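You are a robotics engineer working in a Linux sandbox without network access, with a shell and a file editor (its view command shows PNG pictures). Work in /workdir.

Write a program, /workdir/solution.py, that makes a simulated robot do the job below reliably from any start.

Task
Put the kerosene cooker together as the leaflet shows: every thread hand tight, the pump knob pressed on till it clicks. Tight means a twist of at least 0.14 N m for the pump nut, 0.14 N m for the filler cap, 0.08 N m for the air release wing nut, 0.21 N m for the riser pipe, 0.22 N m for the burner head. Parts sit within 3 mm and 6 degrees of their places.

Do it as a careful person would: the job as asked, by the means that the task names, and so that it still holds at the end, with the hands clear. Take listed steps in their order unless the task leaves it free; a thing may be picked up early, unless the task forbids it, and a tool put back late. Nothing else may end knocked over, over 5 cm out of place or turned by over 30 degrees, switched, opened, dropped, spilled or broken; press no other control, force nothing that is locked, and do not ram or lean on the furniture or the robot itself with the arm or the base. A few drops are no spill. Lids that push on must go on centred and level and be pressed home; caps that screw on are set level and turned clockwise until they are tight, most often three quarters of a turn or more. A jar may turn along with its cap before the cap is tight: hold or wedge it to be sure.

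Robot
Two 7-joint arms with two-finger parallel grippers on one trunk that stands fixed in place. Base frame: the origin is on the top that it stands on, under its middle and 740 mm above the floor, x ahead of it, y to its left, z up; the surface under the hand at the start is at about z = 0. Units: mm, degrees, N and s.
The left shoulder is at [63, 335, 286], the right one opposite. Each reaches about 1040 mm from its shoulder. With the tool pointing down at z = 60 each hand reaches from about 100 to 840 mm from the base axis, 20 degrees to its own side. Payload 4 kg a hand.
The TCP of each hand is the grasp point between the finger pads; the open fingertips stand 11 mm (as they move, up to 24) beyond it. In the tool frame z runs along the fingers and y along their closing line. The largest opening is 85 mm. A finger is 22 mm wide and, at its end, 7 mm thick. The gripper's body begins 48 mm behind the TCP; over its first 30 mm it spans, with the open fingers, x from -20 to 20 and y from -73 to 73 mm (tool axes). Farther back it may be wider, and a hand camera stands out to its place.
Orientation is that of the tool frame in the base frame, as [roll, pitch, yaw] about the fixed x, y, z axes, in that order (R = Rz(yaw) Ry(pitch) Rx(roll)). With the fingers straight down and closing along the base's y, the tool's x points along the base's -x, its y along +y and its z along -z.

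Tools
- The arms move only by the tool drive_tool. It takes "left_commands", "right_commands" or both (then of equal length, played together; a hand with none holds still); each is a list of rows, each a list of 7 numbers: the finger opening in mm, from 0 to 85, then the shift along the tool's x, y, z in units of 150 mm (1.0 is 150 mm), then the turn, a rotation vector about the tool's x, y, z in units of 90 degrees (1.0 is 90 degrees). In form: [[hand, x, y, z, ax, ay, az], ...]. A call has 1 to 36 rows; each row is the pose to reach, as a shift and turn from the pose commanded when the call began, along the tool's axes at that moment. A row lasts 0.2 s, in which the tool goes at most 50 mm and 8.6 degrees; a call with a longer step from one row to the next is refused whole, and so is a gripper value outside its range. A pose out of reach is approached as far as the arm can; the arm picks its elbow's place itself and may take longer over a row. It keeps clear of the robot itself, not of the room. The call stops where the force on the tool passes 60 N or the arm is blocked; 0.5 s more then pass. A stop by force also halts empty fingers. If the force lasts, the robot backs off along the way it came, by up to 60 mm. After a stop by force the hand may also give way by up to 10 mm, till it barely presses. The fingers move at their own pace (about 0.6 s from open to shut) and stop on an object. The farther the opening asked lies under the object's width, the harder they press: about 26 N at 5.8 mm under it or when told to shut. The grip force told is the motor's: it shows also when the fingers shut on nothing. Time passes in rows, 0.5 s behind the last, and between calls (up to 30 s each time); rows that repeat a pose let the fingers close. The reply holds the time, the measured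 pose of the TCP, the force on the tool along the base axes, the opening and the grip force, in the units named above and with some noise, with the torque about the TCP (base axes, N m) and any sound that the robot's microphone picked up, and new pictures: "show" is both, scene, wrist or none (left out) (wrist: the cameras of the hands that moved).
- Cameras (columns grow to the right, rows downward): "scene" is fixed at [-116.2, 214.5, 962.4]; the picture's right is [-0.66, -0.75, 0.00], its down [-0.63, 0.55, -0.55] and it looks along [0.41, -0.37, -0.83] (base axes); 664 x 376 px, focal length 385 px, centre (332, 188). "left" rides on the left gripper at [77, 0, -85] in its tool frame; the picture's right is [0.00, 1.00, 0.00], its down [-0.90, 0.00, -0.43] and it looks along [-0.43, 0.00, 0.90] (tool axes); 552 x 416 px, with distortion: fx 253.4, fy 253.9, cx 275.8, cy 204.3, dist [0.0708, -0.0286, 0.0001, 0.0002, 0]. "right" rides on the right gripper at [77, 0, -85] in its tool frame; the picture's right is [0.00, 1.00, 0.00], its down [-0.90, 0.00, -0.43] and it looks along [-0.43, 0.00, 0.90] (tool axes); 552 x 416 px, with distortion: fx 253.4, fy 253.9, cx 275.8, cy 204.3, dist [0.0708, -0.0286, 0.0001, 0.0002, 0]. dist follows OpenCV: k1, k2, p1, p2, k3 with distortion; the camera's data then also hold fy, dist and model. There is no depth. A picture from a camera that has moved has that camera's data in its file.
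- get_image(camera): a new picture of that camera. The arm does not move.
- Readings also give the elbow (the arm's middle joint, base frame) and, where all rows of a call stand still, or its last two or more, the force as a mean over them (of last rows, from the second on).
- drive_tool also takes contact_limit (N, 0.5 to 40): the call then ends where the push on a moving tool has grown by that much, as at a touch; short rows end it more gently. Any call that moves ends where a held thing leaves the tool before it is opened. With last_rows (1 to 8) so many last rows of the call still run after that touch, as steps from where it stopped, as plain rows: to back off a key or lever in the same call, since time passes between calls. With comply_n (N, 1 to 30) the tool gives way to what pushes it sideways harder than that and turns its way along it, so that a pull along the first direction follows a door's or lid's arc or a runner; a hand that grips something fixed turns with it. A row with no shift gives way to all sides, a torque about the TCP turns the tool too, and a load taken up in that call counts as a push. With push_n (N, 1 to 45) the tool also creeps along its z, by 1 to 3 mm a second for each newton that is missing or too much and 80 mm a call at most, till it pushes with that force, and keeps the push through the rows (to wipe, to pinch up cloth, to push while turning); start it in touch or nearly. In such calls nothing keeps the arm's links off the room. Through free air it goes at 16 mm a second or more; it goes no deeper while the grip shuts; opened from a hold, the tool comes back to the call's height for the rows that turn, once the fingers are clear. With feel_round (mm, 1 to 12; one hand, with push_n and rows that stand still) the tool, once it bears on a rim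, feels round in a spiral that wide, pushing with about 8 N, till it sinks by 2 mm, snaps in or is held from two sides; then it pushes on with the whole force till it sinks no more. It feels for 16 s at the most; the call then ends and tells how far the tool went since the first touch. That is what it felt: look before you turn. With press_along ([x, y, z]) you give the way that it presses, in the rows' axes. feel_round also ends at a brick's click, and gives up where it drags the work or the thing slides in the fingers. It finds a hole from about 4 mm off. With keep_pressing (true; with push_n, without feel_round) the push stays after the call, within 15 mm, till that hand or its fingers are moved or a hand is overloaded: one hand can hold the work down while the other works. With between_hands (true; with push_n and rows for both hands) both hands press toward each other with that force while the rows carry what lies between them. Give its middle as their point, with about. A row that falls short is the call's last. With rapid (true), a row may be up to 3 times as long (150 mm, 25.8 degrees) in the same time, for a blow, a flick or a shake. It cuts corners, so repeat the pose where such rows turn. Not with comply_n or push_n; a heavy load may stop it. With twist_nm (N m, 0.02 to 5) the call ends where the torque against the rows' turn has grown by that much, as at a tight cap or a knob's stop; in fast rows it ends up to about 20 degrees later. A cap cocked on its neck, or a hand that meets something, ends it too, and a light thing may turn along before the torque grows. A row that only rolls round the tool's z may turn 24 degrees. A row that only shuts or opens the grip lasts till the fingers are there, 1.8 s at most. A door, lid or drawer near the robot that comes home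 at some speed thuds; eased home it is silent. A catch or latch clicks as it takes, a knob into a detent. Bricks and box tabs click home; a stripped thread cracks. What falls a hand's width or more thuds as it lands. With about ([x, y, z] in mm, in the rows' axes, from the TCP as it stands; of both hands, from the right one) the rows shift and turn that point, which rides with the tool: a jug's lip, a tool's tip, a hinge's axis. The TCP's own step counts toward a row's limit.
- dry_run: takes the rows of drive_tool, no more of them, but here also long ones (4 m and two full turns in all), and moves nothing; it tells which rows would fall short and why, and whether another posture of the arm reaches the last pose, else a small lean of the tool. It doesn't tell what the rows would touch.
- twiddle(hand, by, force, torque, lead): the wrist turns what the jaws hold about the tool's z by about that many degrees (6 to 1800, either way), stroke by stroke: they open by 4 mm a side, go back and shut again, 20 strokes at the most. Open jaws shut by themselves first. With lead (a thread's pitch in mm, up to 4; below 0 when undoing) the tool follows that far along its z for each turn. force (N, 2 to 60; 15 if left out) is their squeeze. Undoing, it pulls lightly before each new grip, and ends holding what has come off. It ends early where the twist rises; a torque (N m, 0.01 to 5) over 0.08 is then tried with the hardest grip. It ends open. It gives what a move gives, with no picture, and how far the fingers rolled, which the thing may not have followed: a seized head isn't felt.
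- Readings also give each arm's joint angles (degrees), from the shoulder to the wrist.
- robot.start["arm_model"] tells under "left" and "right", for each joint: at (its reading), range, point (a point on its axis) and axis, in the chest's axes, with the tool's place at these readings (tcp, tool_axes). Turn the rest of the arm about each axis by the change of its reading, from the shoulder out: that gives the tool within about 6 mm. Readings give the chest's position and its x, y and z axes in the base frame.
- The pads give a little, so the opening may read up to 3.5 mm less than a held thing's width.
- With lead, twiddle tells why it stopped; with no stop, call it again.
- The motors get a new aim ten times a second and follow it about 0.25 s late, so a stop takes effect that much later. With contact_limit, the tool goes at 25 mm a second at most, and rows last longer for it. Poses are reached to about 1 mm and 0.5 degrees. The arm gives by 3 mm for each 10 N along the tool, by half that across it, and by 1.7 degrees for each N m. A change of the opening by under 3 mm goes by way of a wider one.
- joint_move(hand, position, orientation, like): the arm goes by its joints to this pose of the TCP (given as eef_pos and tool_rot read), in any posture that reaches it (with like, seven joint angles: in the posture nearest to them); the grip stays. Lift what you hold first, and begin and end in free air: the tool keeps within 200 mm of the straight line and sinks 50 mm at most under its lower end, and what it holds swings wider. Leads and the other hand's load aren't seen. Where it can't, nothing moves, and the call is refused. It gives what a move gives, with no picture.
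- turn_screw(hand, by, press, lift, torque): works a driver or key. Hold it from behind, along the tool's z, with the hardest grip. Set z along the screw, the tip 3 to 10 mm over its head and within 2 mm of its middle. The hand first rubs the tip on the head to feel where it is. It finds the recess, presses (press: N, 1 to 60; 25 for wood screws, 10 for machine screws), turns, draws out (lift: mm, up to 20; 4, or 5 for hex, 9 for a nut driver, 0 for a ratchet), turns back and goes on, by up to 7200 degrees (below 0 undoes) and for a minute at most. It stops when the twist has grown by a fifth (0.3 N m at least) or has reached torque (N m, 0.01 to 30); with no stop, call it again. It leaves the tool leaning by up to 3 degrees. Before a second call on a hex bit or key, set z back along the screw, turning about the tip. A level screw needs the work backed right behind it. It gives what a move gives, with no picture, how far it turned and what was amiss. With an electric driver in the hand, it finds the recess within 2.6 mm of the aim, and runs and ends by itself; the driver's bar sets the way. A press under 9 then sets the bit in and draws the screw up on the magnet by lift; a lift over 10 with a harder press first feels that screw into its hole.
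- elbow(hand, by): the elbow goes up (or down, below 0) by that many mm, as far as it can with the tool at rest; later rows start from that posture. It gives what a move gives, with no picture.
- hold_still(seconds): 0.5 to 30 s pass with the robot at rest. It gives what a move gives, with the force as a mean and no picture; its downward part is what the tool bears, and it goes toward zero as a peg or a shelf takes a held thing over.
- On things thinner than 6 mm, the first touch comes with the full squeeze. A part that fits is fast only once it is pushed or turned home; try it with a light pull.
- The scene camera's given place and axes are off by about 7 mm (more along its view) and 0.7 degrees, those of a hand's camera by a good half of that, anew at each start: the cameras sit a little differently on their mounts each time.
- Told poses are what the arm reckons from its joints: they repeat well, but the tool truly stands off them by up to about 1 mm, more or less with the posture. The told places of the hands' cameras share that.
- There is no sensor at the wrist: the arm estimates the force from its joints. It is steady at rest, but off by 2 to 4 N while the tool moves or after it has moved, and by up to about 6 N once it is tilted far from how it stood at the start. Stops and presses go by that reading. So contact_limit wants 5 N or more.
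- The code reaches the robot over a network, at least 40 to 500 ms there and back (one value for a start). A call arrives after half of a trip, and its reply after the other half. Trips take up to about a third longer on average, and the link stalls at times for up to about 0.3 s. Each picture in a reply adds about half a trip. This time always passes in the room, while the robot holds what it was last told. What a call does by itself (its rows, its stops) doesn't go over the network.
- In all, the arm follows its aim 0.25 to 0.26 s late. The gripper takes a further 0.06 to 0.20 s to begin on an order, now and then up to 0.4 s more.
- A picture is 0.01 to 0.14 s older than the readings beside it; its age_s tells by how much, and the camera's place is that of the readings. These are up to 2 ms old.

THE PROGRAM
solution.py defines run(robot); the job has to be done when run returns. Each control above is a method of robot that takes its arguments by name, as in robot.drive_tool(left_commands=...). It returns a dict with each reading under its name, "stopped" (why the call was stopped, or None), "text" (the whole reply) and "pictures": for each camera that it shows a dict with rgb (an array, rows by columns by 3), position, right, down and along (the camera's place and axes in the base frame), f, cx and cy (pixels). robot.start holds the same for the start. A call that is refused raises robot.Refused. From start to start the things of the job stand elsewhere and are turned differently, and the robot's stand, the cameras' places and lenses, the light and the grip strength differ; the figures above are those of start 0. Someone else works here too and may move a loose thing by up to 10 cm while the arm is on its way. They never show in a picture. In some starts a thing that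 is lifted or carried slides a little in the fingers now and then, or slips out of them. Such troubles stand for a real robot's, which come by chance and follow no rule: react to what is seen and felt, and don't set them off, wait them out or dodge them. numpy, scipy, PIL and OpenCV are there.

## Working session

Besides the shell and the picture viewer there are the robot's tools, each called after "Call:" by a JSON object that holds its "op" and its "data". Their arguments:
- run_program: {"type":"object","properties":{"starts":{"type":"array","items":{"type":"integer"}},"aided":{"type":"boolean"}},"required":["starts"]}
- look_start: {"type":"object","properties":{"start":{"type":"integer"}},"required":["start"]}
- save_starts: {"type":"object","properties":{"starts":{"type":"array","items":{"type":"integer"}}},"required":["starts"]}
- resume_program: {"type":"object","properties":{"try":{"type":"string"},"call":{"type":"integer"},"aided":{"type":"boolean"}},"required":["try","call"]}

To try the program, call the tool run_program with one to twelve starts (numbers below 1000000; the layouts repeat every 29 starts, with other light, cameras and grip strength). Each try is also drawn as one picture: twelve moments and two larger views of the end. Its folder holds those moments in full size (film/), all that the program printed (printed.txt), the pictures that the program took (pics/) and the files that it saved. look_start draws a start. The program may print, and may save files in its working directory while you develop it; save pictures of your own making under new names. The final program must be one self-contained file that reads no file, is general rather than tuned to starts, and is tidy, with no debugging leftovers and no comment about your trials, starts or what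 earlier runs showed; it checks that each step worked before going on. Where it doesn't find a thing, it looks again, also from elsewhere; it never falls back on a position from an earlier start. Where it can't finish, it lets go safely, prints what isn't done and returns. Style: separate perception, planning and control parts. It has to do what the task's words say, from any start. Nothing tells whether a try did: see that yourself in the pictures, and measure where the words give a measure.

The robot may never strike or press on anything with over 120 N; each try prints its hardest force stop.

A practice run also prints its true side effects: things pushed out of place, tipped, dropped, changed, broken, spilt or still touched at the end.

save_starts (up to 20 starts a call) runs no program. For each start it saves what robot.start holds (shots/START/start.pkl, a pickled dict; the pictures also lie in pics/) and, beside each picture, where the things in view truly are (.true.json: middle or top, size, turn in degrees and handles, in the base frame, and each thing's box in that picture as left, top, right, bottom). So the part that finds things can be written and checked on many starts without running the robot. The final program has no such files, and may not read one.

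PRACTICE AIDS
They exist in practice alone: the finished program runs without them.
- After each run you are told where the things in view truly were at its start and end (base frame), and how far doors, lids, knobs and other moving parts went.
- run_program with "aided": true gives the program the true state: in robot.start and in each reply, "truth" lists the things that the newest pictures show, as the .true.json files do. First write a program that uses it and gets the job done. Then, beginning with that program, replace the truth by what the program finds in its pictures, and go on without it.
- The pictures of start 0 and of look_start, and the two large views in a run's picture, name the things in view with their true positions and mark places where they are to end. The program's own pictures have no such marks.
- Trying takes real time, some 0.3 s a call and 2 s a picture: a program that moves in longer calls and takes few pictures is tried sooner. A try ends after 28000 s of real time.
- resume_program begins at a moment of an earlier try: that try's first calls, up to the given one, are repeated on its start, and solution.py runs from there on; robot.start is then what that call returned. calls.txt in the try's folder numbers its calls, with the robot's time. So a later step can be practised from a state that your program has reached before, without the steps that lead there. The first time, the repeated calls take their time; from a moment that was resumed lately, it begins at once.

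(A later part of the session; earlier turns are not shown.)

```bash
cd /workdir; sed -n '/== inner/,$p' runs/019_start16/log.txt | cut -c1-210 | head -12; sed -n '/== riser/,/== burner head/p' runs/019_start3/log.txt | cut -c1-210 | grep -v stroke | head -90
```

```text
1136.2 #375 == inner burner cap cpu 107 mem 428 19:47:50
1136.2 #375   plan ('R', np.float64(11.2), 'lean 50', (array([ 370., -290.,    8.]), 0)) 2.5s
1140.8 #376 SETBACK the right arm has no free way None travel<take
1140.8 #376   plan ('R', np.float64(11.2), 'lean 50', (array([ 370., -290.,    8.]), 0)) 1.9s
1144.7 #377 SETBACK the right arm has no free way None travel<take
1144.7 #377   plan ('R', np.float64(11.2), 'lean 50', (array([ 370., -290.,    8.]), 0)) 1.9s
1148.5 #378 SETBACK the right arm has no free way None travel<take
1148.5 #378   plan ('R', np.float64(11.2), 'lean 50', (array([ 370., -290.,    8.]), 0)) 2.3s
1152.6 #379 SETBACK the right arm has no free way None travel<take
1152.6 #379   plan ('R', np.float64(11.2), 'lean 50', (array([ 370., -290.,    8.]), 0)) 2.5s
1157.1 #380 SETBACK the right arm has no free way None travel<take
1157.1 #380   plan ('R', np.float64(11.2), 'lean 50', (array([ 370., -290.,    8.]), 0)) 2.5s
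 874.3 #296 == riser pipe cpu 96 mem 297 19:41:09
 874.3 #296   plan ('R', np.float64(6.9), 'lean 0', (array([320., 120.,   0.]), 0)) 4.9s
 883.5 #298   went left [272.4 117.9 335. ] 1 tres 0.0 [ 48.  -1.   3. 103.   0.  78.   0.]
 886.3 #299   went right [ 319.7 -475.7  154.5] 1 tres 0.0 [-31.  12.  -1. 126.   0.  42.  -1.]
 887.1 #300   find_again v58 iser pipe q0.69 n144 [ 319.7 -475.9   39.4] t0.0 moved [-0.  -0.2  0. ] [([319.0, -476.0, 40.0], 0)] 0.1s
 889.4 #302   find_again v59 iser pipe q0.68 n357 [ 319.5 -475.6   39.5] t0.0 moved [-0.2  0.3  0.1] [([319.0, -476.0, 40.0], 0)] 0.2s
 892.4 #303   probe 10 False left 1.0 part  [-2.2, 1.4, -0.4]
 895.0 #305   lifted 28.0 23.3 [-0.4 -0.  26. ]
 898.5 #306   went left [466.  438.7 335. ] 1 tres 0.0 [-15.  15.   1.  84.  -0.  81.   1.]
 904.1 #308   went right [320.2 120.4  71. ] 2 tres 0.0 [59. 43. -1. 89.  1. 47. -0.]
 904.9 #309   find_in_hand v60 q0.71 n215 d[ 0.  -0.2 -1. ] r[-0.  0.  0.] at [319.8 120.1  77.5] [([320.0, 119.0, 76.0], 0)] 0.4s
 908.3 #311   probe 6 True left 6.3 part [320.  119.6   1.1] [-0.5, 1.9, 0.2]
 911.1 #313   plan ('L', np.float64(3.8), 'lean 0', None) 1.6s
 919.0 #316   went right [ 320.1 -180.   335. ] 2 tres 0.0 [ 33.  -1.   4. 102.   0.  79.   0.]
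 922.1 #317   went left [320.  120.  146.5] 1 tres 0.0 [ 38.  17.  -1. 121.   1.  42.   5.]
 922.9 #318   find_again v61 iser pipe q0.66 n143 [320.5 119.2  31.5] t0.0 moved [ 0.5 -0.8 -0. ] [([321.0, 119.0, 32.0], 0)] 0.1s
 925.6 #320   find_again v62 iser pipe q0.66 n360 [320.5 118.8  31.4] t0.0 moved [ 0.  -0.4 -0.1] [([321.0, 119.0, 32.0], 0)] 0.2s
 928.3 #321   probe 10 False left 1.2 part  [1.1, -0.9, -1.6]
 930.8 #323 SETBACK it slipped out of the fingers [320.3 119.   26.3] call<drive<glide<lift<take
 930.8 #323 SEARCH riser pipe [320.3 119.   26.3]
 932.0 #324 STOPPED right stopped (left hand): the held thing left the tool; the commanded pose is now the measured one [ 320.2 -179.9  335.1] [-1.2, 2.2, -1.1]
 932.0 #324 SETBACK the right arm was stopped on its way None swing<follow<park<travel<view_from<explore<search<
 933.7 #325   went right [ 350.1 -252.4  335. ] 1 tres 0.0 [ 26.  -2.  11. 103.   0.  78.  -0.]
 936.8 #326   went left [342.7  75.7 315. ] 1 tres 0.0 [40. 10. -2. 94.  1. 76. -0.]
 944.1 #329   went left [159.5  57.5 315. ] 1 tres 0.0 [ 52.  -1. -17. 106.  -0.  75.  80.]
 944.9 #330   small 0.2s 
      iser pipe q0.69 n169 [321.4 119.   31.5] t0.0
 944.9 #330   plan ('L', np.float64(3.3), 'lean 0', None) 1.0s
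 952.1 #332   went left [321.4 119.  146.6] 1 tres 0.0 [ 38.  17.   0. 120.  -0.  42.   7.]
 952.9 #333   find_again v65 iser pipe q0.67 n142 [321.1 118.7  31.5] t0.0 moved [-0.2 -0.3 -0. ] [([321.0, 119.0, 32.0], 0)] 0.1s
 955.2 #335   find_again v66 iser pipe q0.69 n359 [321.1 118.6  31.4] t0.0 moved [-0.  -0.2 -0.1] [([321.0, 119.0, 32.0], 0)] 0.2s
 958.1 #336   probe 10 False left 0.5 part  [-0.3, 0.2, 1.2]
 961.4 #338 SETBACK it slipped out of the fingers [321.1 118.9  25.9] call<drive<glide<lift<take
 961.4 #338 SEARCH riser pipe [321.1 118.9  25.9]
 962.9 #339 STOPPED left stopped in row 1 (left hand): the held thing left the tool; the commanded pose is now the measured one [320.5 119.2  87.6] [0.9, 0.2, -1.0]
 962.9 #339 SETBACK the left hand met something None glide<follow<park<travel<view_from<explore<search<
 968.1 #340   went left [342.7  75.7 315. ] 1 tres 0.0 [ 43.  10.   1.  94.  -0.  76. -80.]
 979.4 #343   went left [222.5  89.6 315. ] 1 tres 0.0 [ 45.  -2. -10. 107.  -0.  75.  81.]
 980.2 #344   small 0.2s 
      iser pipe q0.62 n165 [328.6 125.1  31.5] t0.0
 980.2 #344   plan ('L', np.float64(3.3), 'lean 0', None) 1.1s
 988.1 #346   went left [328.6 125.1 146.6] 1 tres 0.0 [ 38.  17.   2. 120.  -1.  42.  -6.]
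 988.9 #347   find_again v69 iser pipe q0.66 n143 [328.4 124.9  31.5] t0.0 moved [-0.2 -0.2  0. ] [([329.0, 125.0, 32.0], 0)] 0.1s
 991.1 #349   find_again v70 iser pipe q0.69 n362 [328.5 124.9  31.5] t0.0 moved [ 0. -0. -0.] [([329.0, 125.0, 32.0], 0)] 0.2s
 993.9 #350   probe 10 False left 1.3 part  [-0.1, -0.8, -0.6]
 996.8 #352   lifted 27.6 28.6 [ 0. -0. 27.]
1001.4 #353   went right [ 357.3 -627.   335. ] 1 tres 0.0 [-43.  15.   3.  84.  -1.  82.   1.]
1010.0 #355   went left [ 146.9 -155.8  146. ] 2 tres 0.0 [  80.   34.    0.   90.   -0.   56. -103.]
1010.8 #356   find_in_hand v71 q0.68 n233 d[-0.4 -0.1 -0.4] r[-0. -0. -0.] at [ 146.6 -155.9  150.8] [([147.0, -156.0, 151.0], 0)] 0.5s
1010.8 #356   find_cooker v71 q0.56 n632 d[-0.2 -0.3  0.1] at [ 146.7 -156.1    0.1] -17.1 [([147.0, -156.0, 57.0], 0, -17.0)] 0.3s
1013.7 #358   find_in_hand v72 q0.67 n232 d[ 0. -0. -0.] r[-0. -0.  0.] at [ 146.5 -155.9  132.9] [([147.0, -156.0, 133.0], 0)] 0.5s
1013.7 #358   find_cooker v72 q0.53 n605 d[-0.1 -0.   0. ] at [ 146.7 -156.1    0.1] -17.0 [([147.0, -156.0, 57.0], 0, -17.0)] 0.3s
1016.7 #360   probe 6 True left 10.1 part [ 146.5 -156.3   93.3] [0.6, 0.0, 1.1]
1124.3 #410   find_cooker v73 q0.56 n683 d[-0.   0.4 -0.1] at [ 146.6 -155.7    0.1] -17.0 [([146.0, -156.0, 57.0], 0, -17.0)] 0.2s
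1124.3 #410   find_on_cooker v73 iser pipe q0.56 n220 [ 146.5 -156.   120.6] t0.2 d[-0.  -0.3  0. ] [([146.0, -156.0, 120.0], 0)] 0.1s
1124.3 #410 == priming dish cpu 115 mem 314 19:47:46
1124.3 #410   plan ('L', np.float64(4.5), 'lean 8', None) 0.5s
1131.9 #413   went left [ 231.8 -379.   150.3] 2 tres 0.0 [76. 62. -0. 32.  1. 78. -2.]
1132.7 #414   find_again v74 ming dish q0.70 n224 [ 235.  -393.7   14.3] t0.0 moved [-0.8  0.3 -0. ] [([235.0, -394.0, 15.0], 0)] 0.1s
1135.0 #416   find_again v75 ming dish q0.73 n563 [ 235.1 -393.7   14.2] t0.0 moved [ 0.1 -0.  -0.1] [([235.0, -394.0, 15.0], 0)] 0.3s
1138.1 #417   probe 10 False left 0.3 part  [0.4, 1.3, 0.8]
1141.3 #419   lifted 50.8 17.1 [-4.5 -0.  22.8]
1141.3 #419 SETBACK the left arm has no free way None travel<align<insert<mount
1143.8 #420   went left [ 235.4 -395.    76. ] 1 tres 0.0 [76. 69. -1. 31.  1. 72. -1.]
1144.7 #421   find_in_hand v76 q0.67 n370 d[ 0.  -0.1  0.1] r[0. 0. 0.] at [ 234.9 -394.    59. ] [([235.0, -394.0, 59.0], 0)] 0.7s
1148.8 #423   probe 6 True left 5.6 part [ 235.2 -394.3    7.3] [0.0, 0.2, 1.4]
1151.1 #425   plan ('L', np.float64(4.5), 'lean 8', None) 0.6s
1154.8 #427   went left [ 239.1 -378.8  150.2] 1 tres 0.0 [72. 65. -8. 28.  3. 81. 30.]
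1155.6 #428   find_again v77 ming dish q0.66 n225 [ 235.3 -394.8   14.1] t0.0 moved [ 0.2 -1.  -0. ] [([235.0, -395.0, 15.0], 0)] 0.1s
1158.0 #430   find_again v78 ming dish q0.74 n563 [ 235.2 -394.7   14.1] t0.0 moved [-0.1  0.1 -0. ] [([235.0, -395.0, 15.0], 0)] 0.3s
1161.0 #431   probe 10 False left 1.1 part  [-0.3, 0.6, 0.8]
1164.2 #433   lifted 50.4 16.7 [-3.8 -0.  23.3]
1164.2 #433 SETBACK the left arm has no free way None travel<align<insert<mount
1166.0 #434   went left [ 235.1 -395.1   76.3] 1 tres 0.0 [73. 71. -8. 27.  4. 75. 29.]
1166.8 #435   find_in_hand v79 q0.67 n366 d[-0.7  0.  -0.2] r[-0.  0. -0.] at [ 235.4 -393.9   58.9] [([235.0, -394.0, 59.0], 0)] 0.5s
1170.8 #437   probe 6 True left 6.8 part [ 234.9 -395.3    7.9] [1.3, 0.1, 2.2]
1173.3 #439   plan ('L', np.float64(4.6), 'lean 8', None) 0.6s
1176.7 #441   went left [ 231.2 -379.7  150.1] 1 tres 0.0 [76. 63. -2. 31.  2. 78. -2.]
1177.4 #442   find_again v80 ming dish q0.70 n224 [ 235.3 -394.6   14.1] t0.0 moved [ 0.1  0.  -0. ] [([235.0, -395.0, 15.0], 0)] 0.1s
1179.9 #444   find_again v81 ming dish q0.73 n561 [ 235.  -394.5   14.1] t0.0 moved [-0.3  0.2  0. ] [([235.0, -395.0, 15.0], 0)] 0.3s
1182.9 #445   probe 10 False left 0.4 part  [-0.4, -2.4, 0.8]
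1185.5 #447   lifted 50.4 17.1 [-4.4 -0.  23.5]
1185.5 #447 SETBACK the left arm has no free way None travel<align<insert<mount
1187.4 #448   went left [ 235.3 -395.5   76.7] 1 tres 0.0 [76. 70. -2. 30.  2. 73. -2.]
1188.2 #449   find_in_hand v82 q0.66 n368 d[-0.2 -0.  -0.1] r[-0.  0. -0.] at [ 235.5 -394.7   59.4] [([235.0, -395.0, 60.0], 0)] 0.6s
1191.9 #451   probe 6 True left 6.0 part [ 234.9 -395.1    7.9] [0.1, 1.3, 1.1]
1194.3 #453   plan ('L', np.float64(4.6), 'lean 8', None) 0.5s
1197.6 #455   went left [ 231.  -379.5  150.1] 1 tres 0.0 [76. 62. -2. 33.  2. 77. -3.]
1198.4 #456   find_again v83 ming dish q0.71 n225 [ 234.8 -394.8   14.1] t0.0 moved [-0.2 -0.3  0. ] [([235.0, -395.0, 15.0], 0)] 0.1s
1200.8 #458   find_again v84 ming dish q0.74 n563 [ 234.9 -394.6   14.1] t0.0 moved [ 0.1  0.2 -0. ] [([235.0, -395.0, 15.0], 0)] 0.2s
```

```bash
cd /workdir; ls; ls src; wc -l src/*.py; cat build.sh; nproc; free -g
```

```text
base1.py
build.sh
c1.py
cam.py
dev.py
devcfg.json
e1.py
e10.py
e2.py
e3.py
e4.py
e5.py
e6.py
e7.py
e8.py
e9.py
ed.py
f1.py
f2.py
g1.py
g10.py
g11.py
g12.py
g2.py
g3.py
g4.py
g5.py
g6.py
g7.py
g8.py
g9.py
h1.py
h2.py
h3.py
h4.py
h5.py
h6.py
h7.py
h8.py
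mon.sh
mont.py
old
p1.py
p2.py
p3.py
p4.py
p5.py
p6.py
p7.py
p8.py
p9.py
pics
plib.py
pre.py
rp.py
runs
shots
solution.py
src
start0
t1.py
t2.py
t3.py
t4.py
t5.py
t6.py
t7.py
t8.py
tab.py
tankdims.py
tk.py
tmp
trace.py
a_head.py
b_shapes.py
c_hand.py
c_kinds.py
d_view.py
e_calib.py
e_find.py
f_kin.py
g_room.py
i_route.py
j_survey.py
k_grasp.py
l_arm.py
m_bench.py
n_job.py
   114 src/a_head.py
   148 src/b_shapes.py
    42 src/c_hand.py
   160 src/c_kinds.py
   195 src/d_view.py
    27 src/e_calib.py
   345 src/e_find.py
    46 src/f_kin.py
    95 src/g_room.py
   117 src/i_route.py
    37 src/j_survey.py
   181 src/k_grasp.py
   137 src/l_arm.py
   237 src/m_bench.py
   320 src/n_job.py
  2201 total
#!/bin/bash
# usage: build.sh [extra files]
cd /workdir
cat src/a_head.py src/b_shapes.py src/c_hand.py src/c_kinds.py src/d_view.py src/e_calib.py src/e_find.py src/f_kin.py src/g_room.py src/i_route.py src/j_survey.py src/k_grasp.py src/l_arm.py src/m_bench.py src/n_job.py "$@" > solution.py
python -c "import ast;ast.parse(open('solution.py').read())" && wc -l solution.py
2
               total        used        free      shared  buff/cache   available
Mem:               3           0           3           0           0           3
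Swap:              0           0           0
```

```bash
cd /workdir/src; cat a_head.py b_shapes.py c_hand.py c_kinds.py
```

```text
"""Assemble the kerosene cooker of the leaflet with a two-armed robot."""
import copy
import itertools
import math
from dataclasses import dataclass, field
from functools import cached_property, lru_cache

import cv2
import numpy as np
from scipy import ndimage
from scipy.spatial import ConvexHull, cKDTree
from scipy.spatial.distance import cdist
from scipy.spatial.transform import Rotation

# =============================================================================
# Geometry (mm and degrees; a pose is a 4 x 4 matrix)
# =============================================================================

X, Y, Z = np.eye(3)


def unit(v):
    v = np.asarray(v, float)
    return v / np.maximum(np.linalg.norm(v, axis=-1, keepdims=True), 1e-9)


def pose_of(position=(0, 0, 0), axes=np.eye(3)):
    pose = np.eye(4)
    pose[:3, :3], pose[:3, 3] = axes, position
    return pose


def shift(x=0.0, y=0.0, z=0.0):
    return pose_of((x, y, z))


def turn(axis, degrees=1.0):
    return pose_of(axes=Rotation.from_rotvec(np.multiply(axis, math.radians(degrees))).as_matrix())


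def inverse(pose):
    return pose_of(-pose[:3, :3].T @ pose[:3, 3], pose[:3, :3].T)


def carry(pose, points):
    return np.asarray(points, float) @ pose[:3, :3].T + pose[:3, 3]


def nudge(six):
    """The pose for a shift and a rotation vector."""
    return shift(*six[:3]) @ turn(six[3:])


def rotation_vector(pose):
    return Rotation.from_matrix(pose[:3, :3]).as_rotvec(degrees=True)


def unwrapped(vectors):
    """Rotation vectors, each lengthened by whole turns so that it continues the one before."""
    chain = [np.zeros(3)]
    for vector in vectors:
        chain.append(min((vector + 360 * k * unit(vector) for k in (0, -1, 1)), key=lambda v: np.linalg.norm(v - chain[-1])))
    return np.array(chain[1:])


def angle_between(a, b):
    return math.degrees(math.acos(np.clip(unit(a) @ unit(b), -1, 1)))


def tilt_of(pose):
    return angle_between(pose[:3, 2], Z)


def heading(v):
    return math.degrees(math.atan2(v[1], v[0]))


def bearing(degrees):
    return np.array([math.cos(math.radians(degrees)), math.sin(math.radians(degrees)), 0.0])


def wrapped(degrees, period=360.0):
    return (degrees + period / 2) % period - period / 2


def flat_distance(a, b):
    return math.hypot(a[0] - b[0], a[1] - b[1])


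def pose_gap(a, b, reach):
    """How far apart two poses are, counting a turn by how far it moves points at some distance from their origin."""
    return np.linalg.norm((a - b)[:3, 3]) + reach * math.radians(np.linalg.norm(rotation_vector(inverse(a) @ b)))


def lattice(*axes):
    return np.stack(np.meshgrid(*axes, indexing="ij"), -1).reshape(-1, len(axes))


def span(reach, step):
    return np.arange(-int(reach / step), int(reach / step) + 1) * float(step)


def shifted(pose, offsets):
    poses = np.tile(pose, (len(offsets), 1, 1))
    poses[:, :3, 3] += offsets
    return poses


def beads(corners, spacing=25):
    """Points strung along a chain of straight lines."""
    return np.concatenate([np.linspace(a, b, 2 + int(np.linalg.norm(np.subtract(b, a)) / spacing))
                           for a, b in itertools.pairwise(corners)])


class Lathe:
    """A solid of revolution about an upright axis; its outline (radius, height) runs anticlockwise."""

    def __init__(self, outline, at=(0, 0)):
        self.at = np.array([*at, 0.0])
        self.a = np.array(outline, float)
        self.b = np.roll(self.a, -1, axis=0)
        self.normal = unit((self.b - self.a)[:, ::-1] * [1, -1])
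        self.faces = np.flatnonzero(self.a[:, 0] + self.b[:, 0] > 0)

    def _points(self, radius, angle, height):
        return np.stack(np.broadcast_arrays(radius * np.cos(angle), radius * np.sin(angle), height), -1)

    def edges(self, eye, spacing):
        """Points, tangents and outward directions of the creases and outlines that may show from the eye."""
        eye = eye - self.at
        away, facing = max(math.hypot(eye[0], eye[1]), 1e-6), math.atan2(eye[1], eye[0])
        found = []
        for k in self.faces:
            (r, z), n, before = self.a[k], self.normal[k], self.normal[k - 1]
            if r > 0:
                count = max(8, int(2 * math.pi * r / spacing))
                angle = np.arange(count) * 2 * math.pi / count
                sight = np.c_[away * np.cos(angle - facing) - r, np.full(count, eye[2] - z)]
                front, front_before = sight @ n > 0, sight @ before > 0
                angle = angle[front | front_before if n @ before < 0.87 else front != front_before]
                out = unit(n + before)
                found.append((self._points(r, angle, z), self._points(1, angle + math.pi / 2, 0),
                              self._points(out[0], angle, out[1])))
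            if n[0] > 0.05:
                cosine = (n[0] * r - n[1] * (eye[2] - z)) / (n[0] * away)
                if abs(cosine) < 1:
                    run = self.b[k] - self.a[k]
                    count = max(1, round(math.hypot(*run) / spacing))
                    along = np.tile(self.a[k] + np.outer((np.arange(count) + 0.5) / count, run), (2, 1))
                    angle = facing + np.repeat([-1, 1], count) * math.acos(cosine)
                    found.append((self._points(along[:, 0], angle, along[:, 1]),
                                  self._points(run[0], angle, run[1]), self._points(n[0], angle, n[1])))
        points, tangents, outward = map(np.concatenate, zip(*found))
        return points + self.at, unit(tangents), outward

    def skin(self, spacing):
        """Points spread evenly over the surface, with their normals."""
        found = []
        for k in self.faces:
            run = self.b[k] - self.a[k]
            rings = max(1, round(math.hypot(*run) / spacing))
            for r, z in self.a[k] + np.outer((np.arange(rings) + 0.5) / rings, run):
                count = max(3, int(2 * math.pi * r / spacing))
                angle = np.arange(count) * 2 * math.pi / count
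                found.append((self._points(r, angle, z), self._points(self.normal[k, 0], angle, self.normal[k, 1])))
        points, normals = map(np.concatenate, zip(*found))
        return points + self.at, normals

    def hides(self, points, eye):
        """Which of the points lie behind this solid."""
        p, d = points - self.at, eye - points
        qa, qb, qc = [v[:, None] for v in ((d[:, :2] ** 2).sum(1), (p[:, :2] * d[:, :2]).sum(1), (p[:, :2] ** 2).sum(1))]
        (r0, z0), (r1, z1) = self.a[self.faces].T, self.b[self.faces].T
        pz, dz, flat = p[:, 2:], d[:, 2:], z0 == z1
        with np.errstate(all="ignore"):
            t = (z0[flat] - pz) / dz
            radius = np.sqrt(qa * t * t + 2 * qb * t + qc)
            hit = ((t > 0) & (t < 1) & ((radius - r0[flat]) * (radius - r1[flat]) <= 0)).any(1)
            r0, z0, r1, z1 = r0[~flat], z0[~flat], r1[~flat], z1[~flat]
            slope = (r1 - r0) / (z1 - z0)
            u, v = r0 + slope * (pz - z0), slope * dz
            a, b, c = qa - v * v, qb - u * v, qc - u * u
            root = np.sqrt(b * b - a * c)
            for t in ((-b - root) / a, (-b + root) / a):
                z = pz + t * dz
                hit |= ((t > 0) & (t < 1) & ((z - z0) * (z - z1) <= 0)).any(1)
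        return hit


class Plate:
    """A convex outline (x, z), anticlockwise, drawn out along y from `near` to `far` and then placed."""

    def __init__(self, outline, near, far, place=np.eye(4)):
        outline = np.array(outline, float)
        n = len(outline)
        self.corners = carry(place, [(x, y, z) for y in (near, far) for x, z in outline])
        side = unit((np.roll(outline, -1, axis=0) - outline)[:, ::-1] * [1, -1])
        self.normals = np.array([(x, 0, z) for x, z in side] + [-Y, Y]) @ place[:3, :3].T
        self.offsets = (self.normals @ self.corners.T).max(1)
        self.lines = [line for k in range(n) for line in (
            (k, (k + 1) % n, k, n), (n + k, n + (k + 1) % n, k, n + 1), (k, n + k, k, (k - 1) % n))]

    def edges(self, eye, spacing):
        front = self.normals @ eye > self.offsets
        found = []
        for i, j, f, g in self.lines:
            if front[f] != front[g] or front[f] and self.normals[f] @ self.normals[g] < 0.6:
                run = self.corners[j] - self.corners[i]
                count = max(1, round(np.linalg.norm(run) / spacing))
                found.append((self.corners[i] + np.outer((np.arange(count) + 0.5) / count, run),
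                              np.tile(unit(run), (count, 1)), np.tile(unit(self.normals[f] + self.normals[g]), (count, 1))))
        return tuple(map(np.concatenate, zip(*found))) if found else (np.zeros((0, 3)),) * 3

    def skin(self, spacing):
        found = []
        for normal, offset in zip(self.normals, self.offsets):
            corners = self.corners[self.corners @ normal > offset - 1e-6]
            u = unit(corners[1] - corners[0])
            basis = np.array([u, np.cross(normal, u)])
            low, high = (corners @ basis.T).min(0), (corners @ basis.T).max(0)
            counts = np.maximum(1, np.round((high - low) / spacing)).astype(int)
            cells = (np.array(list(np.ndindex(*counts))) + 0.5) / counts
            points = (low + cells * (high - low)) @ basis + offset * normal
            points = points[(points @ self.normals.T < self.offsets + 1e-6).all(1)]
            found.append((points, np.tile(normal, (len(points), 1))))
        return tuple(map(np.concatenate, zip(*found)))

    def distance(self, points):
        """How far outside the plate each point lies at the least; below zero inside."""
        return (points @ self.normals.T - self.offsets).max(1)

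    def hides(self, points, eye):
        rate = (eye - points) @ self.normals.T
        t = (self.offsets - points @ self.normals.T) / np.where(np.abs(rate) < 1e-9, 1e-9, rate)
        enter = np.where(rate <= -1e-9, t, 0).max(1)
        return np.maximum(enter, 0) < np.minimum(np.where(rate > -1e-9, t, 1).min(1), 1)


def rectangle(x0, x1, z0, z1):
    return [(x0, z0), (x1, z0), (x1, z1), (x0, z1)]


def post(outline, at=(0, 0)):
    """A solid of revolution that is closed on its axis."""
    return Lathe([(0, outline[0][1]), *outline, (0, outline[-1][1])], at)


def skin_of(solids, spacing):
    return tuple(map(np.concatenate, zip(*(solid.skin(spacing) for solid in solids))))


def hidden(points, eye, bodies):
    """Which points lie behind any of the bodies, each given as (solids, pose)."""
    behind = np.zeros(len(points), bool)
    for solids, pose in bodies:
        back = inverse(pose)
        local, local_eye = carry(back, points), carry(back, eye)
        for solid in solids:
            behind[~behind] = solid.hides(local[~behind], local_eye)
    return behind


def fingertip(width):
    """How far the fingertips stand beyond the tool's centre at an opening."""
    return 24.2 - 57.15 + math.sqrt(57.15 ** 2 - (width / 2 - 5) ** 2)


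def both_sides(outline, depth):
    return [Plate(outline, -depth, depth, turn(Z, side)) for side in (90, -90)]


def pads(width):
    tip = fingertip(width)
    return both_sides(rectangle(width / 2 + 0.15, width / 2 + 6.8, tip - 37.1, tip), 10.85)


def fingers(width):
    """The fingers, their links and the palm, in the tool's frame."""
    y, tip, wide = width / 2, fingertip(width), 62 + width / 8
    return (both_sides([(y, tip - 38), (y + 14, tip - 38), (y + 12, tip - 14), (y + 7, tip), (y, tip)], 11)
            + both_sides([(5, -78), (wide, -78), (wide, -62), (y + 31, tip - 46), (y + 13, tip - 35), (y + 1, tip - 38)], 20)
            + [Plate(rectangle(-20, 20, -78, -48), -38, 38)])


WRIST = [Plate([47 * bearing(45 * k + 22.5)[:2] for k in range(8)], 78, 340, turn(X, -90)),
         Plate(rectangle(-54, 100, -130, -76), -19, 19), Plate(rectangle(30, 76, -172, -128), -48, 48)]


@lru_cache(maxsize=None)
def hand_solids(width):
    return fingers(width) + WRIST


@lru_cache(maxsize=None)
def hand_points(width):
    """Points all over the hand, with its camera and wrist."""
    return np.concatenate([skin_of(hand_solids(width), 24)[0], *(plate.corners for plate in hand_solids(width))])


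def hand_down(position, camera_side):
    """The tool's pose with the fingers down and the camera on the side of that bearing."""
    return shift(*position) @ turn(Z, camera_side) @ turn(X, 180)


@dataclass(frozen=True)
class Hold:
    """A stretch of a part that the pads can close on, along the z of `frame` and across its y."""
    low: float
    high: float
    width: float
    floor: float                # the fingers stay above this height of the upright part
    frame: tuple = (0.0, 0.0)   # its bearing and distance from the part's axis
    is_round: bool = True
    least: float = 0.2          # the share of it that the pads have to cover


@dataclass(frozen=True)
class Thread:
    travel: float       # from resting on the thread to seated
    pitch: float
    tight: float        # N m


@dataclass(eq=False)
class Kind:
    """A kind of thing. Its frame has the origin under its middle and z up when it stands as in the cooker."""
    name: str
    solids: list
    colour: tuple               # logarithms of green / red and green / blue against grey, and of brightness against the table
    holds: tuple = ()
    rests: tuple = (0,)         # the tilts at which it can lie still
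    period: float = 0.0         # the turn about z after which it looks the same; 0 if it is round
    filling: tuple = ()         # solids that take up room but whose edges can't be foretold

    @cached_property
    def skin(self):
        size = np.ptp(skin_of(self.solids, 10)[0], axis=0).prod() ** (1 / 3)
        return skin_of(self.solids, np.clip(size / 14, 2.0, 5.0))

    @cached_property
    def points(self):
        rims = [solid.edges(np.array([1.0, 2.0, height]), 3.0)[0] for solid in self.solids for height in (-900, 900)]
        return np.concatenate([self.skin[0], *rims, *(solid.skin(3.0)[0] for solid in self.filling)])

    @cached_property
    def hull(self):
        return self.points[ConvexHull(self.points).vertices]

    @cached_property
    def height(self):
        return self.points[:, 2].max()

    @cached_property
    def middle(self):
        return self.height / 2 * Z

    @cached_property
    def radius(self):
        return np.linalg.norm(self.hull - self.middle, axis=1).max()


@dataclass(eq=False)
class Thing:
    kind: Kind
    pose: np.ndarray
    quality: float = 1.0        # how well the pictures bear it out, from 0 to 1
    edges: int = 0              # how many points of its edges they showed

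    @property
    def evidence(self):
        return self.quality * self.edges ** 0.3 * (1 if tilt_of(self.pose) < 1 else 0.92)

    @property
    def points(self):
        return carry(self.pose, self.kind.points)

    @property
    def middle(self):
        return carry(self.pose, self.kind.middle)

    @property
    def body(self):
        return self.kind.solids, self.pose


BRASS, WOOD, IRON = (-0.27, 0.75, -0.2), (-0.25, 0.28, -0.27), (-0.02, 0.02, -0.6)
PUMP_AT, FILLER_AT, AIR_AT = (54, 0), (-54, 0), (0, -56)
SOCKETS = [tuple(97 * bearing(45 + 90 * k)[:2]) for k in range(4)]

TANK = Kind("tank", [
    post([(70, 10), (80, 14), (84, 20), (85, 28), (85, 50), (83.5, 57), (79, 63), (70, 68), (50, 73), (25, 76), (1, 77)]),
    post([(14.4, 50), (14.4, 103), (10.5, 103), (10.5, 113), (7.6, 113), (7.6, 52)], PUMP_AT),
    post([(15.6, 50), (15.6, 85), (11.6, 85), (11.6, 95), (8.8, 95), (8.8, 52)], FILLER_AT),
    post([(13, 50), (13, 85.4), (4, 85.4), (4, 93.7)]),
    post([(7.5, 50), (7.5, 85.1), (3, 85.1), (3, 92.4)], AIR_AT),
    *(post([(9.5, 0), (9.5, 75), (7.6, 75), (6, 73), (6, 20)], at) for at in SOCKETS)], BRASS, period=360)
BOARD = Kind("parts board", [Plate(rectangle(-150, 150, 0, 8), -135, 135)], WOOD, period=180)
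STAND = Kind("washer's stand", [Plate(rectangle(-15, 15, 0, 8), -6, 6)], WOOD, period=180)
RACK = Kind("rod holder", [Plate(rectangle(-130, 130, 0, 40), -28, 28)], WOOD, period=180)
RACK_HOLES = [(52.0 * k, 0.0, 6.0) for k in range(-2, 3)]

WASHER = Kind("fibre washer", [Lathe(rectangle(5.5, 12.1, 0, 3))], (-0.56, 0.31, -0.28), (Hold(0, 3, 24.2, -2),))
PLUNGER = Kind("pump plunger", [post([(6.8, 0), (7.4, 9.3), (3, 9.3), (3, 78), (1.8, 80)])], (-0.03, 0.05, -0.2),
               (Hold(60, 78, 6, 58, least=0.12),), (93,))
WING_NUT = Kind("air release wing nut", [post([(6.5, 0), (6.5, 13)]), Plate(rectangle(-12.6, 12.6, 13, 28), -2, 2)], BRASS,
                (Hold(14, 28, 4, 14, is_round=False), Hold(14, 28, 25.2, 1.5, (90, 0), False, 0.12)), (0, 100), 180)
FILLER_CAP = Kind("filler cap", [Lathe([(0, 10), (12, 10), (12, 0), (17.3, 0), (17.3, 14), (14.1, 17), (0, 17)])],
                  (-1.0, 0.1, -0.7), (Hold(0, 14, 34.6, 4),), (0, 90, 180))
PUMP_NUT = Kind("pump nut", [Lathe([(3.1, 10), (11, 10), (11, 0), (15.9, 0), (15.9, 15), (3.1, 15)])], BRASS,
                (Hold(0, 15, 31.8, 3),), (0, 90, 180))
KNOB = Kind("pump knob", [post([(4, 8), (4, 0), (7.6, 0), (7.6, 8.7), (13, 12.3), (13, 20.3), (9.1, 25)])], (-0.02, 0.02, -0.76),
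            (Hold(12.3, 20.3, 26, 9),), (0, 68, 90, 180))
RISER = Kind("riser pipe", [post([(13.6, 0), (13.6, 14), (6.7, 14), (6.7, 46.8), (10.4, 46.8), (10.4, 50), (4.4, 50), (4.4, 63)])],
             BRASS, (Hold(0, 14, 27.2, 3),), (0, 94))
DISH = Kind("priming dish", [Lathe([(5.6, 0), (25, 0), (26, 12.7), (24.5, 12.7), (23.6, 2.7), (5.6, 2.7)])], (-0.54, 0.39, -0.4),
            (Hold(0, 13, 52, 2),), (0, 180))
HEAD = Kind("burner head", [post([(11.6, 0), (11.6, 16), (7, 19)]),
                            post([(24.8, 35.6), (24.8, 46.2), (22.3, 46.2), (22.3, 39), (9.1, 39), (9.1, 52.2)])],
            (-0.2, 0.32, -0.4), (Hold(36, 46, 50, 32),), (0, 71, 162), filling=(post([(10, 18), (17, 25), (17, 36)]),))
INNER_CAP = Kind("inner burner cap", [Lathe([(0, 18), (9.7, 18), (9.7, 0), (13.5, 0), (13.5, 18.4), (8, 20.3), (0, 21)])],
                 (0.04, 0.0, -0.13), (Hold(0, 18.4, 27, 9),), (0, 90, 180))
OUTER_CAP = Kind("outer burner cap", [Lathe([(0, 25), (18, 25), (18, 0), (21, 0), (20.2, 25.6), (12, 28.3), (0, 29)])], IRON,
                 (Hold(0, 26, 42, 12),), (0, 90, 180))
LEG = Kind("cooker leg", [post([(6, 0), (6, 185), (3.5, 185), (3.5, 193), (1, 199)])], (0.22, -0.25, -0.7),
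           (Hold(155, 182, 12, 155, least=0.3),), (90,))
PAN_SUPPORT = Kind("pan support", [
    Lathe(rectangle(88, 105, 0, 3)), *(Lathe(rectangle(4, 11, 0, 4), at) for at in SOCKETS),
    *(Plate([(88, 3), (105, 3), (105, 22), (44, 22), (44, 12)], -2, 2, turn(Z, 90 * k)) for k in range(4))], IRON,
    tuple(Hold(9, 22, 4, 8, (0, x), False) for x in (-56, 56)), period=90)
RODS = (LEG, PLUNGER)
SMALL_PARTS = (WASHER, WING_NUT, FILLER_CAP, PUMP_NUT, KNOB, RISER, DISH, HEAD, INNER_CAP, OUTER_CAP)


@dataclass(frozen=True)
class Step:
    """A step of the leaflet; heights are those of the part's foot over the table."""
    kind: Kind
    at: tuple
    entry: float        # clear above what it goes onto
    seat: float         # home
    thread: Thread = None

    @property
    def place(self):
        return shift(*self.at, self.seat)

    @property
    def needs_force(self):
        return self.thread is not None or self.kind is KNOB

    @property
    def give(self):
        """How far above its seat the part may come to rest when it is merely lowered."""
        return self.thread.travel + 2 if self.thread else {KNOB: 8.5, LEG: 20}.get(self.kind, 4)


STEPS = (Step(WASHER, (0, 0), 94, 86), Step(PLUNGER, PUMP_AT, 113, 78),
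         Step(WING_NUT, AIR_AT, 93, 86, Thread(6.0, 1.0, 0.08)), Step(FILLER_CAP, FILLER_AT, 95, 86, Thread(4.5, 1.5, 0.14)),
         Step(PUMP_NUT, PUMP_AT, 158, 104, Thread(4.5, 1.5, 0.14)), Step(KNOB, PUMP_AT, 158, 149),
         Step(RISER, (0, 0), 94, 89, Thread(4.5, 1.5, 0.21)), Step(DISH, (0, 0), 152, 139),
         Step(HEAD, (0, 0), 152, 141, Thread(5.0, 1.5, 0.22)), Step(INNER_CAP, (0, 0), 193, 181), Step(OUTER_CAP, (0, 0), 202, 181),
         *(Step(LEG, at, 75, 30) for at in SOCKETS), Step(PAN_SUPPORT, (0, 0), 229, 216))
```

```bash
cd /workdir/src; cat d_view.py e_calib.py
```

```text
TABLE_TINT = np.float32([0.23, 0.10])


class Lens:
    """Where a camera sits on what carries it, and how it sees the colour of the table."""

    def __init__(self, mount):
        self.mount, self.table = mount, None

    def learn_table(self, views):
        tints = np.concatenate([view.tint[view.open > 0] for view in views])
        self.table = np.median(tints[tints[:, 0] > 0.7 * np.percentile(tints[:, 0], 92)], axis=0)


def camera_pose(picture):
    axes = np.array([picture["right"], picture["down"], picture["along"]]).T
    return pose_of(picture["position"], Rotation.from_matrix(axes).as_matrix())


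class View:
    """A picture, with the pose of the tool that carried the camera and the opening of its fingers."""

    def __init__(self, picture, lens, tool=np.eye(4), width=None):
        self.lens, self.tool, self.width = lens, tool, width
        self.focal = np.array([picture["f"], picture.get("fy", picture["f"])])
        self.centre = np.array([picture["cx"], picture["cy"]]) - 0.5
        self.radial = np.array(picture.get("dist", (0, 0)))[:2]
        self.rgb = cv2.GaussianBlur(np.asarray(picture["rgb"], np.float32), (0, 0), 0.6)
        self.open = np.zeros(self.rgb.shape[:2], np.uint8)
        self.open[3:-3, 3:-3] = 255

    @property
    def pose(self):
        return self.tool @ self.lens.mount

    @property
    def eye(self):
        return self.pose[:3, 3]

    def project(self, points):
        local = carry(inverse(self.pose), points)
        xy = np.clip(local[..., :2] / np.maximum(local[..., 2:], 1e-3), -4, 4)
        r2 = np.minimum((xy ** 2).sum(-1, keepdims=True), 2.2)
        return xy * (1 + self.radial[0] * r2 + self.radial[1] * r2 ** 2) * self.focal + self.centre

    def rays(self, pixels):
        bent = (np.asarray(pixels, float) - self.centre) / self.focal
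        xy = bent
        for _ in range(5):
            r2 = (xy ** 2).sum(-1, keepdims=True)
            xy = bent / (1 + self.radial[0] * r2 + self.radial[1] * r2 ** 2)
        return unit(np.concatenate([xy, np.ones_like(xy[..., :1])], -1)) @ self.pose[:3, :3].T

    def on_plane(self, pixels, height):
        rays = self.rays(pixels)
        return self.eye + rays * (height - self.eye[2]) / np.minimum(rays[..., 2:], -1e-3)

    def shows(self, pixels):
        return sample(self.open, pixels) > 250

    def silhouette(self, clouds, margin):
        """A mask over the convex hulls of some sets of points."""
        mask = np.zeros_like(self.open)
        for cloud in clouds:
            hull = cv2.convexHull(np.round(self.project(cloud) * 8).astype(np.int32))
            cv2.fillConvexPoly(mask, hull, 255, shift=3)
        return cv2.dilate(mask, disc(margin)) > 0

    def mask_fingers(self):
        self.open[self.silhouette([carry(self.tool, plate.corners) for plate in fingers(self.width)], 2)] = 0
        return self

    @property
    def tint(self):
        """The logarithms of green over red and of green over blue."""
        logs = np.log(cv2.GaussianBlur(self.rgb, (0, 0), 1.0) + 6)
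        return logs[..., 1:2] - logs[..., ::2]

    @cached_property
    def bare(self):
        """A mask of the bare table: patches of its colour, with the glare that they shade into."""
        green, blue = np.moveaxis(self.tint - self.lens.table * [0, 1], 2, 0).astype(np.float32)
        green /= self.lens.table[0]
        bright = np.log(cv2.GaussianBlur(self.rgb[..., 1], (0, 0), 1.0) + 25)
        steep = [np.hypot(*np.gradient(cv2.GaussianBlur(image, (0, 0), 1.0))) for image in (green, bright)]
        smooth = self.open * ((green > 0.15) & (np.abs(blue) < 0.17) & (steep[0] < 0.045) & (steep[1] < 0.05))
        count, patches = cv2.connectedComponents(cv2.morphologyEx(smooth, cv2.MORPH_OPEN, disc(3)), connectivity=4)
        sure = ndimage.mean(green > 0.78, patches, np.arange(count)) > 0.3
        sure[0] = False
        return cv2.dilate(np.uint8(255) * sure[patches], disc(1))

    @cached_property
    def colour(self):
        """The tint against grey, and the logarithm of the brightness against that of the table nearby."""
        bright, bare = np.log(self.rgb[..., 1] + 6), np.float32(self.bare[::8, ::8] > 0)
        level = (cv2.GaussianBlur(bare * bright[::8, ::8], (0, 0), 7) + 0.01 * np.median(bright)) / (cv2.GaussianBlur(bare, (0, 0), 7) + 0.01)
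        return np.dstack([self.tint - self.lens.table + TABLE_TINT, bright - cv2.resize(level, bright.shape[::-1])]).astype(np.float32)

    @cached_property
    def flow(self):
        """The strength of edges with twice their direction, as two channels."""
        gx, gy = (cv2.Sobel(self.rgb, cv2.CV_32F, *d, scale=0.25) for d in ((1, 0), (0, 1)))
        tensor = np.dstack([(gx * gx - gy * gy).sum(2), 2 * (gx * gy).sum(2)])
        tensor /= (self.rgb.mean(2, keepdims=True) + 40) ** 2
        tensor /= np.linalg.norm(tensor, axis=2, keepdims=True) + 0.12 ** 2
        return cv2.GaussianBlur(tensor * (self.open[..., None] > 0), (0, 0), 1.0)


def disc(radius):
    return cv2.getStructuringElement(cv2.MORPH_ELLIPSE, (2 * radius + 1,) * 2)


def sample(image, pixels):
    """The image at an array of pixel positions, interpolated."""
    flat = np.asarray(pixels, np.float32).reshape(-1, 2)
    count = len(flat)
    grid = np.zeros((count // 512 + 1, 512, 2), np.float32)
    grid.reshape(-1, 2)[:count] = flat
    values = cv2.remap(image, grid, None, cv2.INTER_LINEAR).reshape(-1, *image.shape[2:])[:count]
    return values.reshape(np.shape(pixels)[:-1] + image.shape[2:])


def contour(view, solids, pose, others=(), spacing=2.5):
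    """A body's visible edge points and outward directions (in its own frame), and their pixels and normals in the picture."""
    eye = carry(inverse(pose), view.eye)
    step = spacing * np.linalg.norm(eye) / view.focal[0]
    points, tangents, outward = map(np.concatenate, zip(*(solid.edges(eye, step) for solid in solids)))
    pixels = view.project(carry(pose, points))
    keep = view.shows(pixels)
    keep[keep] = ~hidden(carry(pose, points + 0.25 * outward)[keep], view.eye, [(solids, pose), *others])
    points, pixels = points[keep], pixels[keep]
    along = unit(view.project(carry(pose, points + 0.1 * tangents[keep])) - pixels)
    return points, outward[keep], pixels, along[:, ::-1] * [1, -1]


def edge_match(view, solids, pose, trials, others, spacing):
    """How well a body's edges meet the picture's at each of some poses near the given one: (sums, count)."""
    points, _, _, normals = contour(view, solids, pose, others, spacing)
    wanted = np.c_[normals[:, 0] ** 2 - normals[:, 1] ** 2, 2 * normals.prod(1)]
    moved = points @ trials[:, :3, :3].transpose(0, 2, 1) + trials[:, None, :3, 3]
    return (sample(view.flow, view.project(moved)) * wanted).sum((1, 2)), len(points)


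def nearest_edges(view, pixels, normals, sigma):
    """For each pixel: how far along its normal the likeliest edge lies, and how clear it is (0 to 1)."""
    steps = span(math.ceil(2.5 * sigma) + 1, 0.5)
    line = pixels[:, None] + steps[:, None] * normals[:, None]
    along = (normals[:, ::-1] * [1, -1])[:, None]
    profile = sum(sample(view.rgb, line + k * along) for k in (-1, 0, 1)) / 3
    slope = np.linalg.norm(profile[:, 2:] - profile[:, :-2], axis=-1) / (profile[:, 1:-1].mean(-1) + 40)
    before, here, after = slope[:, :-2], slope[:, 1:-1], slope[:, 2:]
    clarity = here ** 2 / (here ** 2 + 0.06 ** 2) * ((here >= before) & (here > after)) * view.shows(line[:, 2:-2])
    best = np.argmax(clarity * here ** 0.25 * np.exp(-0.5 * (steps[2:-2] / sigma) ** 2), axis=1)
    pick = np.arange(len(pixels)), best
    fine = (before[pick] - after[pick]) / np.minimum(before[pick] - 2 * here[pick] + after[pick], -1e-9) / 2
    return steps[2:-2][best] + 0.5 * np.clip(fine, -0.5, 0.5), clarity[pick]


@dataclass
class Fit:
    values: np.ndarray
    support: float      # the share of the model's edges that the pictures confirm
    count: int


def fit_edges(scene, start, slack, sigmas=(3, 2, 1.2, 0.8, 0.8), spacing=2.5, swell=0.01):
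    """Adjust some values until the edges of bodies meet those in the pictures.

    scene(values) lists (view, solids, their pose, bodies in front); slack tells how far each value
    is expected to be from its start, and swell how much thicker or thinner the bodies may look."""
    start, slack = np.append(start, 0.0), np.append(slack, swell)
    values = start.copy()
    miss = clarity = np.zeros(0)
    for sigma in sigmas:
        found = []
        for view, solids, pose, others in scene(values[:-1]):
            points, outward, pixels, normals = contour(view, solids, pose, others, spacing)
            offset, clear = nearest_edges(view, pixels, normals, sigma)
            found.append((points, outward, normals, (pixels * normals).sum(1) + offset, clear))

        def misses(trial):
            return np.concatenate([(view.project(carry(pose, points + trial[-1] * outward)) * normals).sum(1) - goal
                                   for (view, _, pose, _), (points, outward, normals, goal, _) in zip(scene(trial[:-1]), found)])

        clarity, miss = np.concatenate([entry[-1] for entry in found]), misses(values)
        jacobian = np.array([(misses(values + 0.01 * e) - miss) / 0.01 for e in np.eye(len(values))]).T
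        for _ in range(4):
            weight = clarity / (1 + (miss / (0.6 * sigma)) ** 2) ** 2
            info = jacobian.T @ (weight[:, None] * jacobian) + np.diag(slack ** -2.0)
            step = -np.linalg.solve(info, jacobian.T @ (weight * miss) + (values - start) / slack ** 2)
            values, miss = values + step, miss + jacobian @ step
    support = float(np.mean(clarity * np.exp(-0.5 * (miss / 0.8) ** 2))) if len(miss) else 0.0
    return Fit(values[:-1], support, len(miss))


def remounted(view, change, pose):
    """Where a body would have to be for the view to show it as a camera moved by `change` does."""
    return view.pose @ inverse(change) @ inverse(view.pose) @ pose


def calibrate_on_pads(views):
    """Correct the mount of a hand's camera from pictures of its own finger pads."""
    lens, offsets = views[0].lens, lattice(*[span(14, 1.5)] * 3)
    match = sum(edge_match(view, pads(view.width), view.tool, shifted(view.tool, -offsets @ view.tool[:3, :3].T), (), 6)[0]
                for view in views)
    lens.mount = shift(*offsets[np.argmax(match)]) @ lens.mount
    fit = fit_edges(lambda v: [(view, pads(view.width), remounted(view, nudge(v), view.tool), ()) for view in views],
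                    np.zeros(6), [2, 2, 2, 0.3, 0.3, 0.3], (3, 2, 1.5, 1, 0.8, 0.8))
    lens.mount = lens.mount @ nudge(fit.values)


def calibrate_on_tank(views, tank, scenery):
    """Correct the mount of a hand's camera from views all around the tank; tell the tank's pose."""
    def moved(values):
        return tank @ shift(*values[:2]) @ turn(Z, values[2])

    fit = fit_edges(lambda v: [(view, TANK.solids, remounted(view, nudge(v[3:]), moved(v)), blockers(view, TANK, tank, scenery)) for view in views],
                    np.zeros(9), [3, 3, 2, 1.5, 1.5, 1.5, 0.5, 0.5, 0.5], (5, 4, 3, 2, 1.5, 1, 0.8, 0.8))
    views[0].lens.mount = views[0].lens.mount @ nudge(fit.values[3:])
    return moved(fit.values)
```

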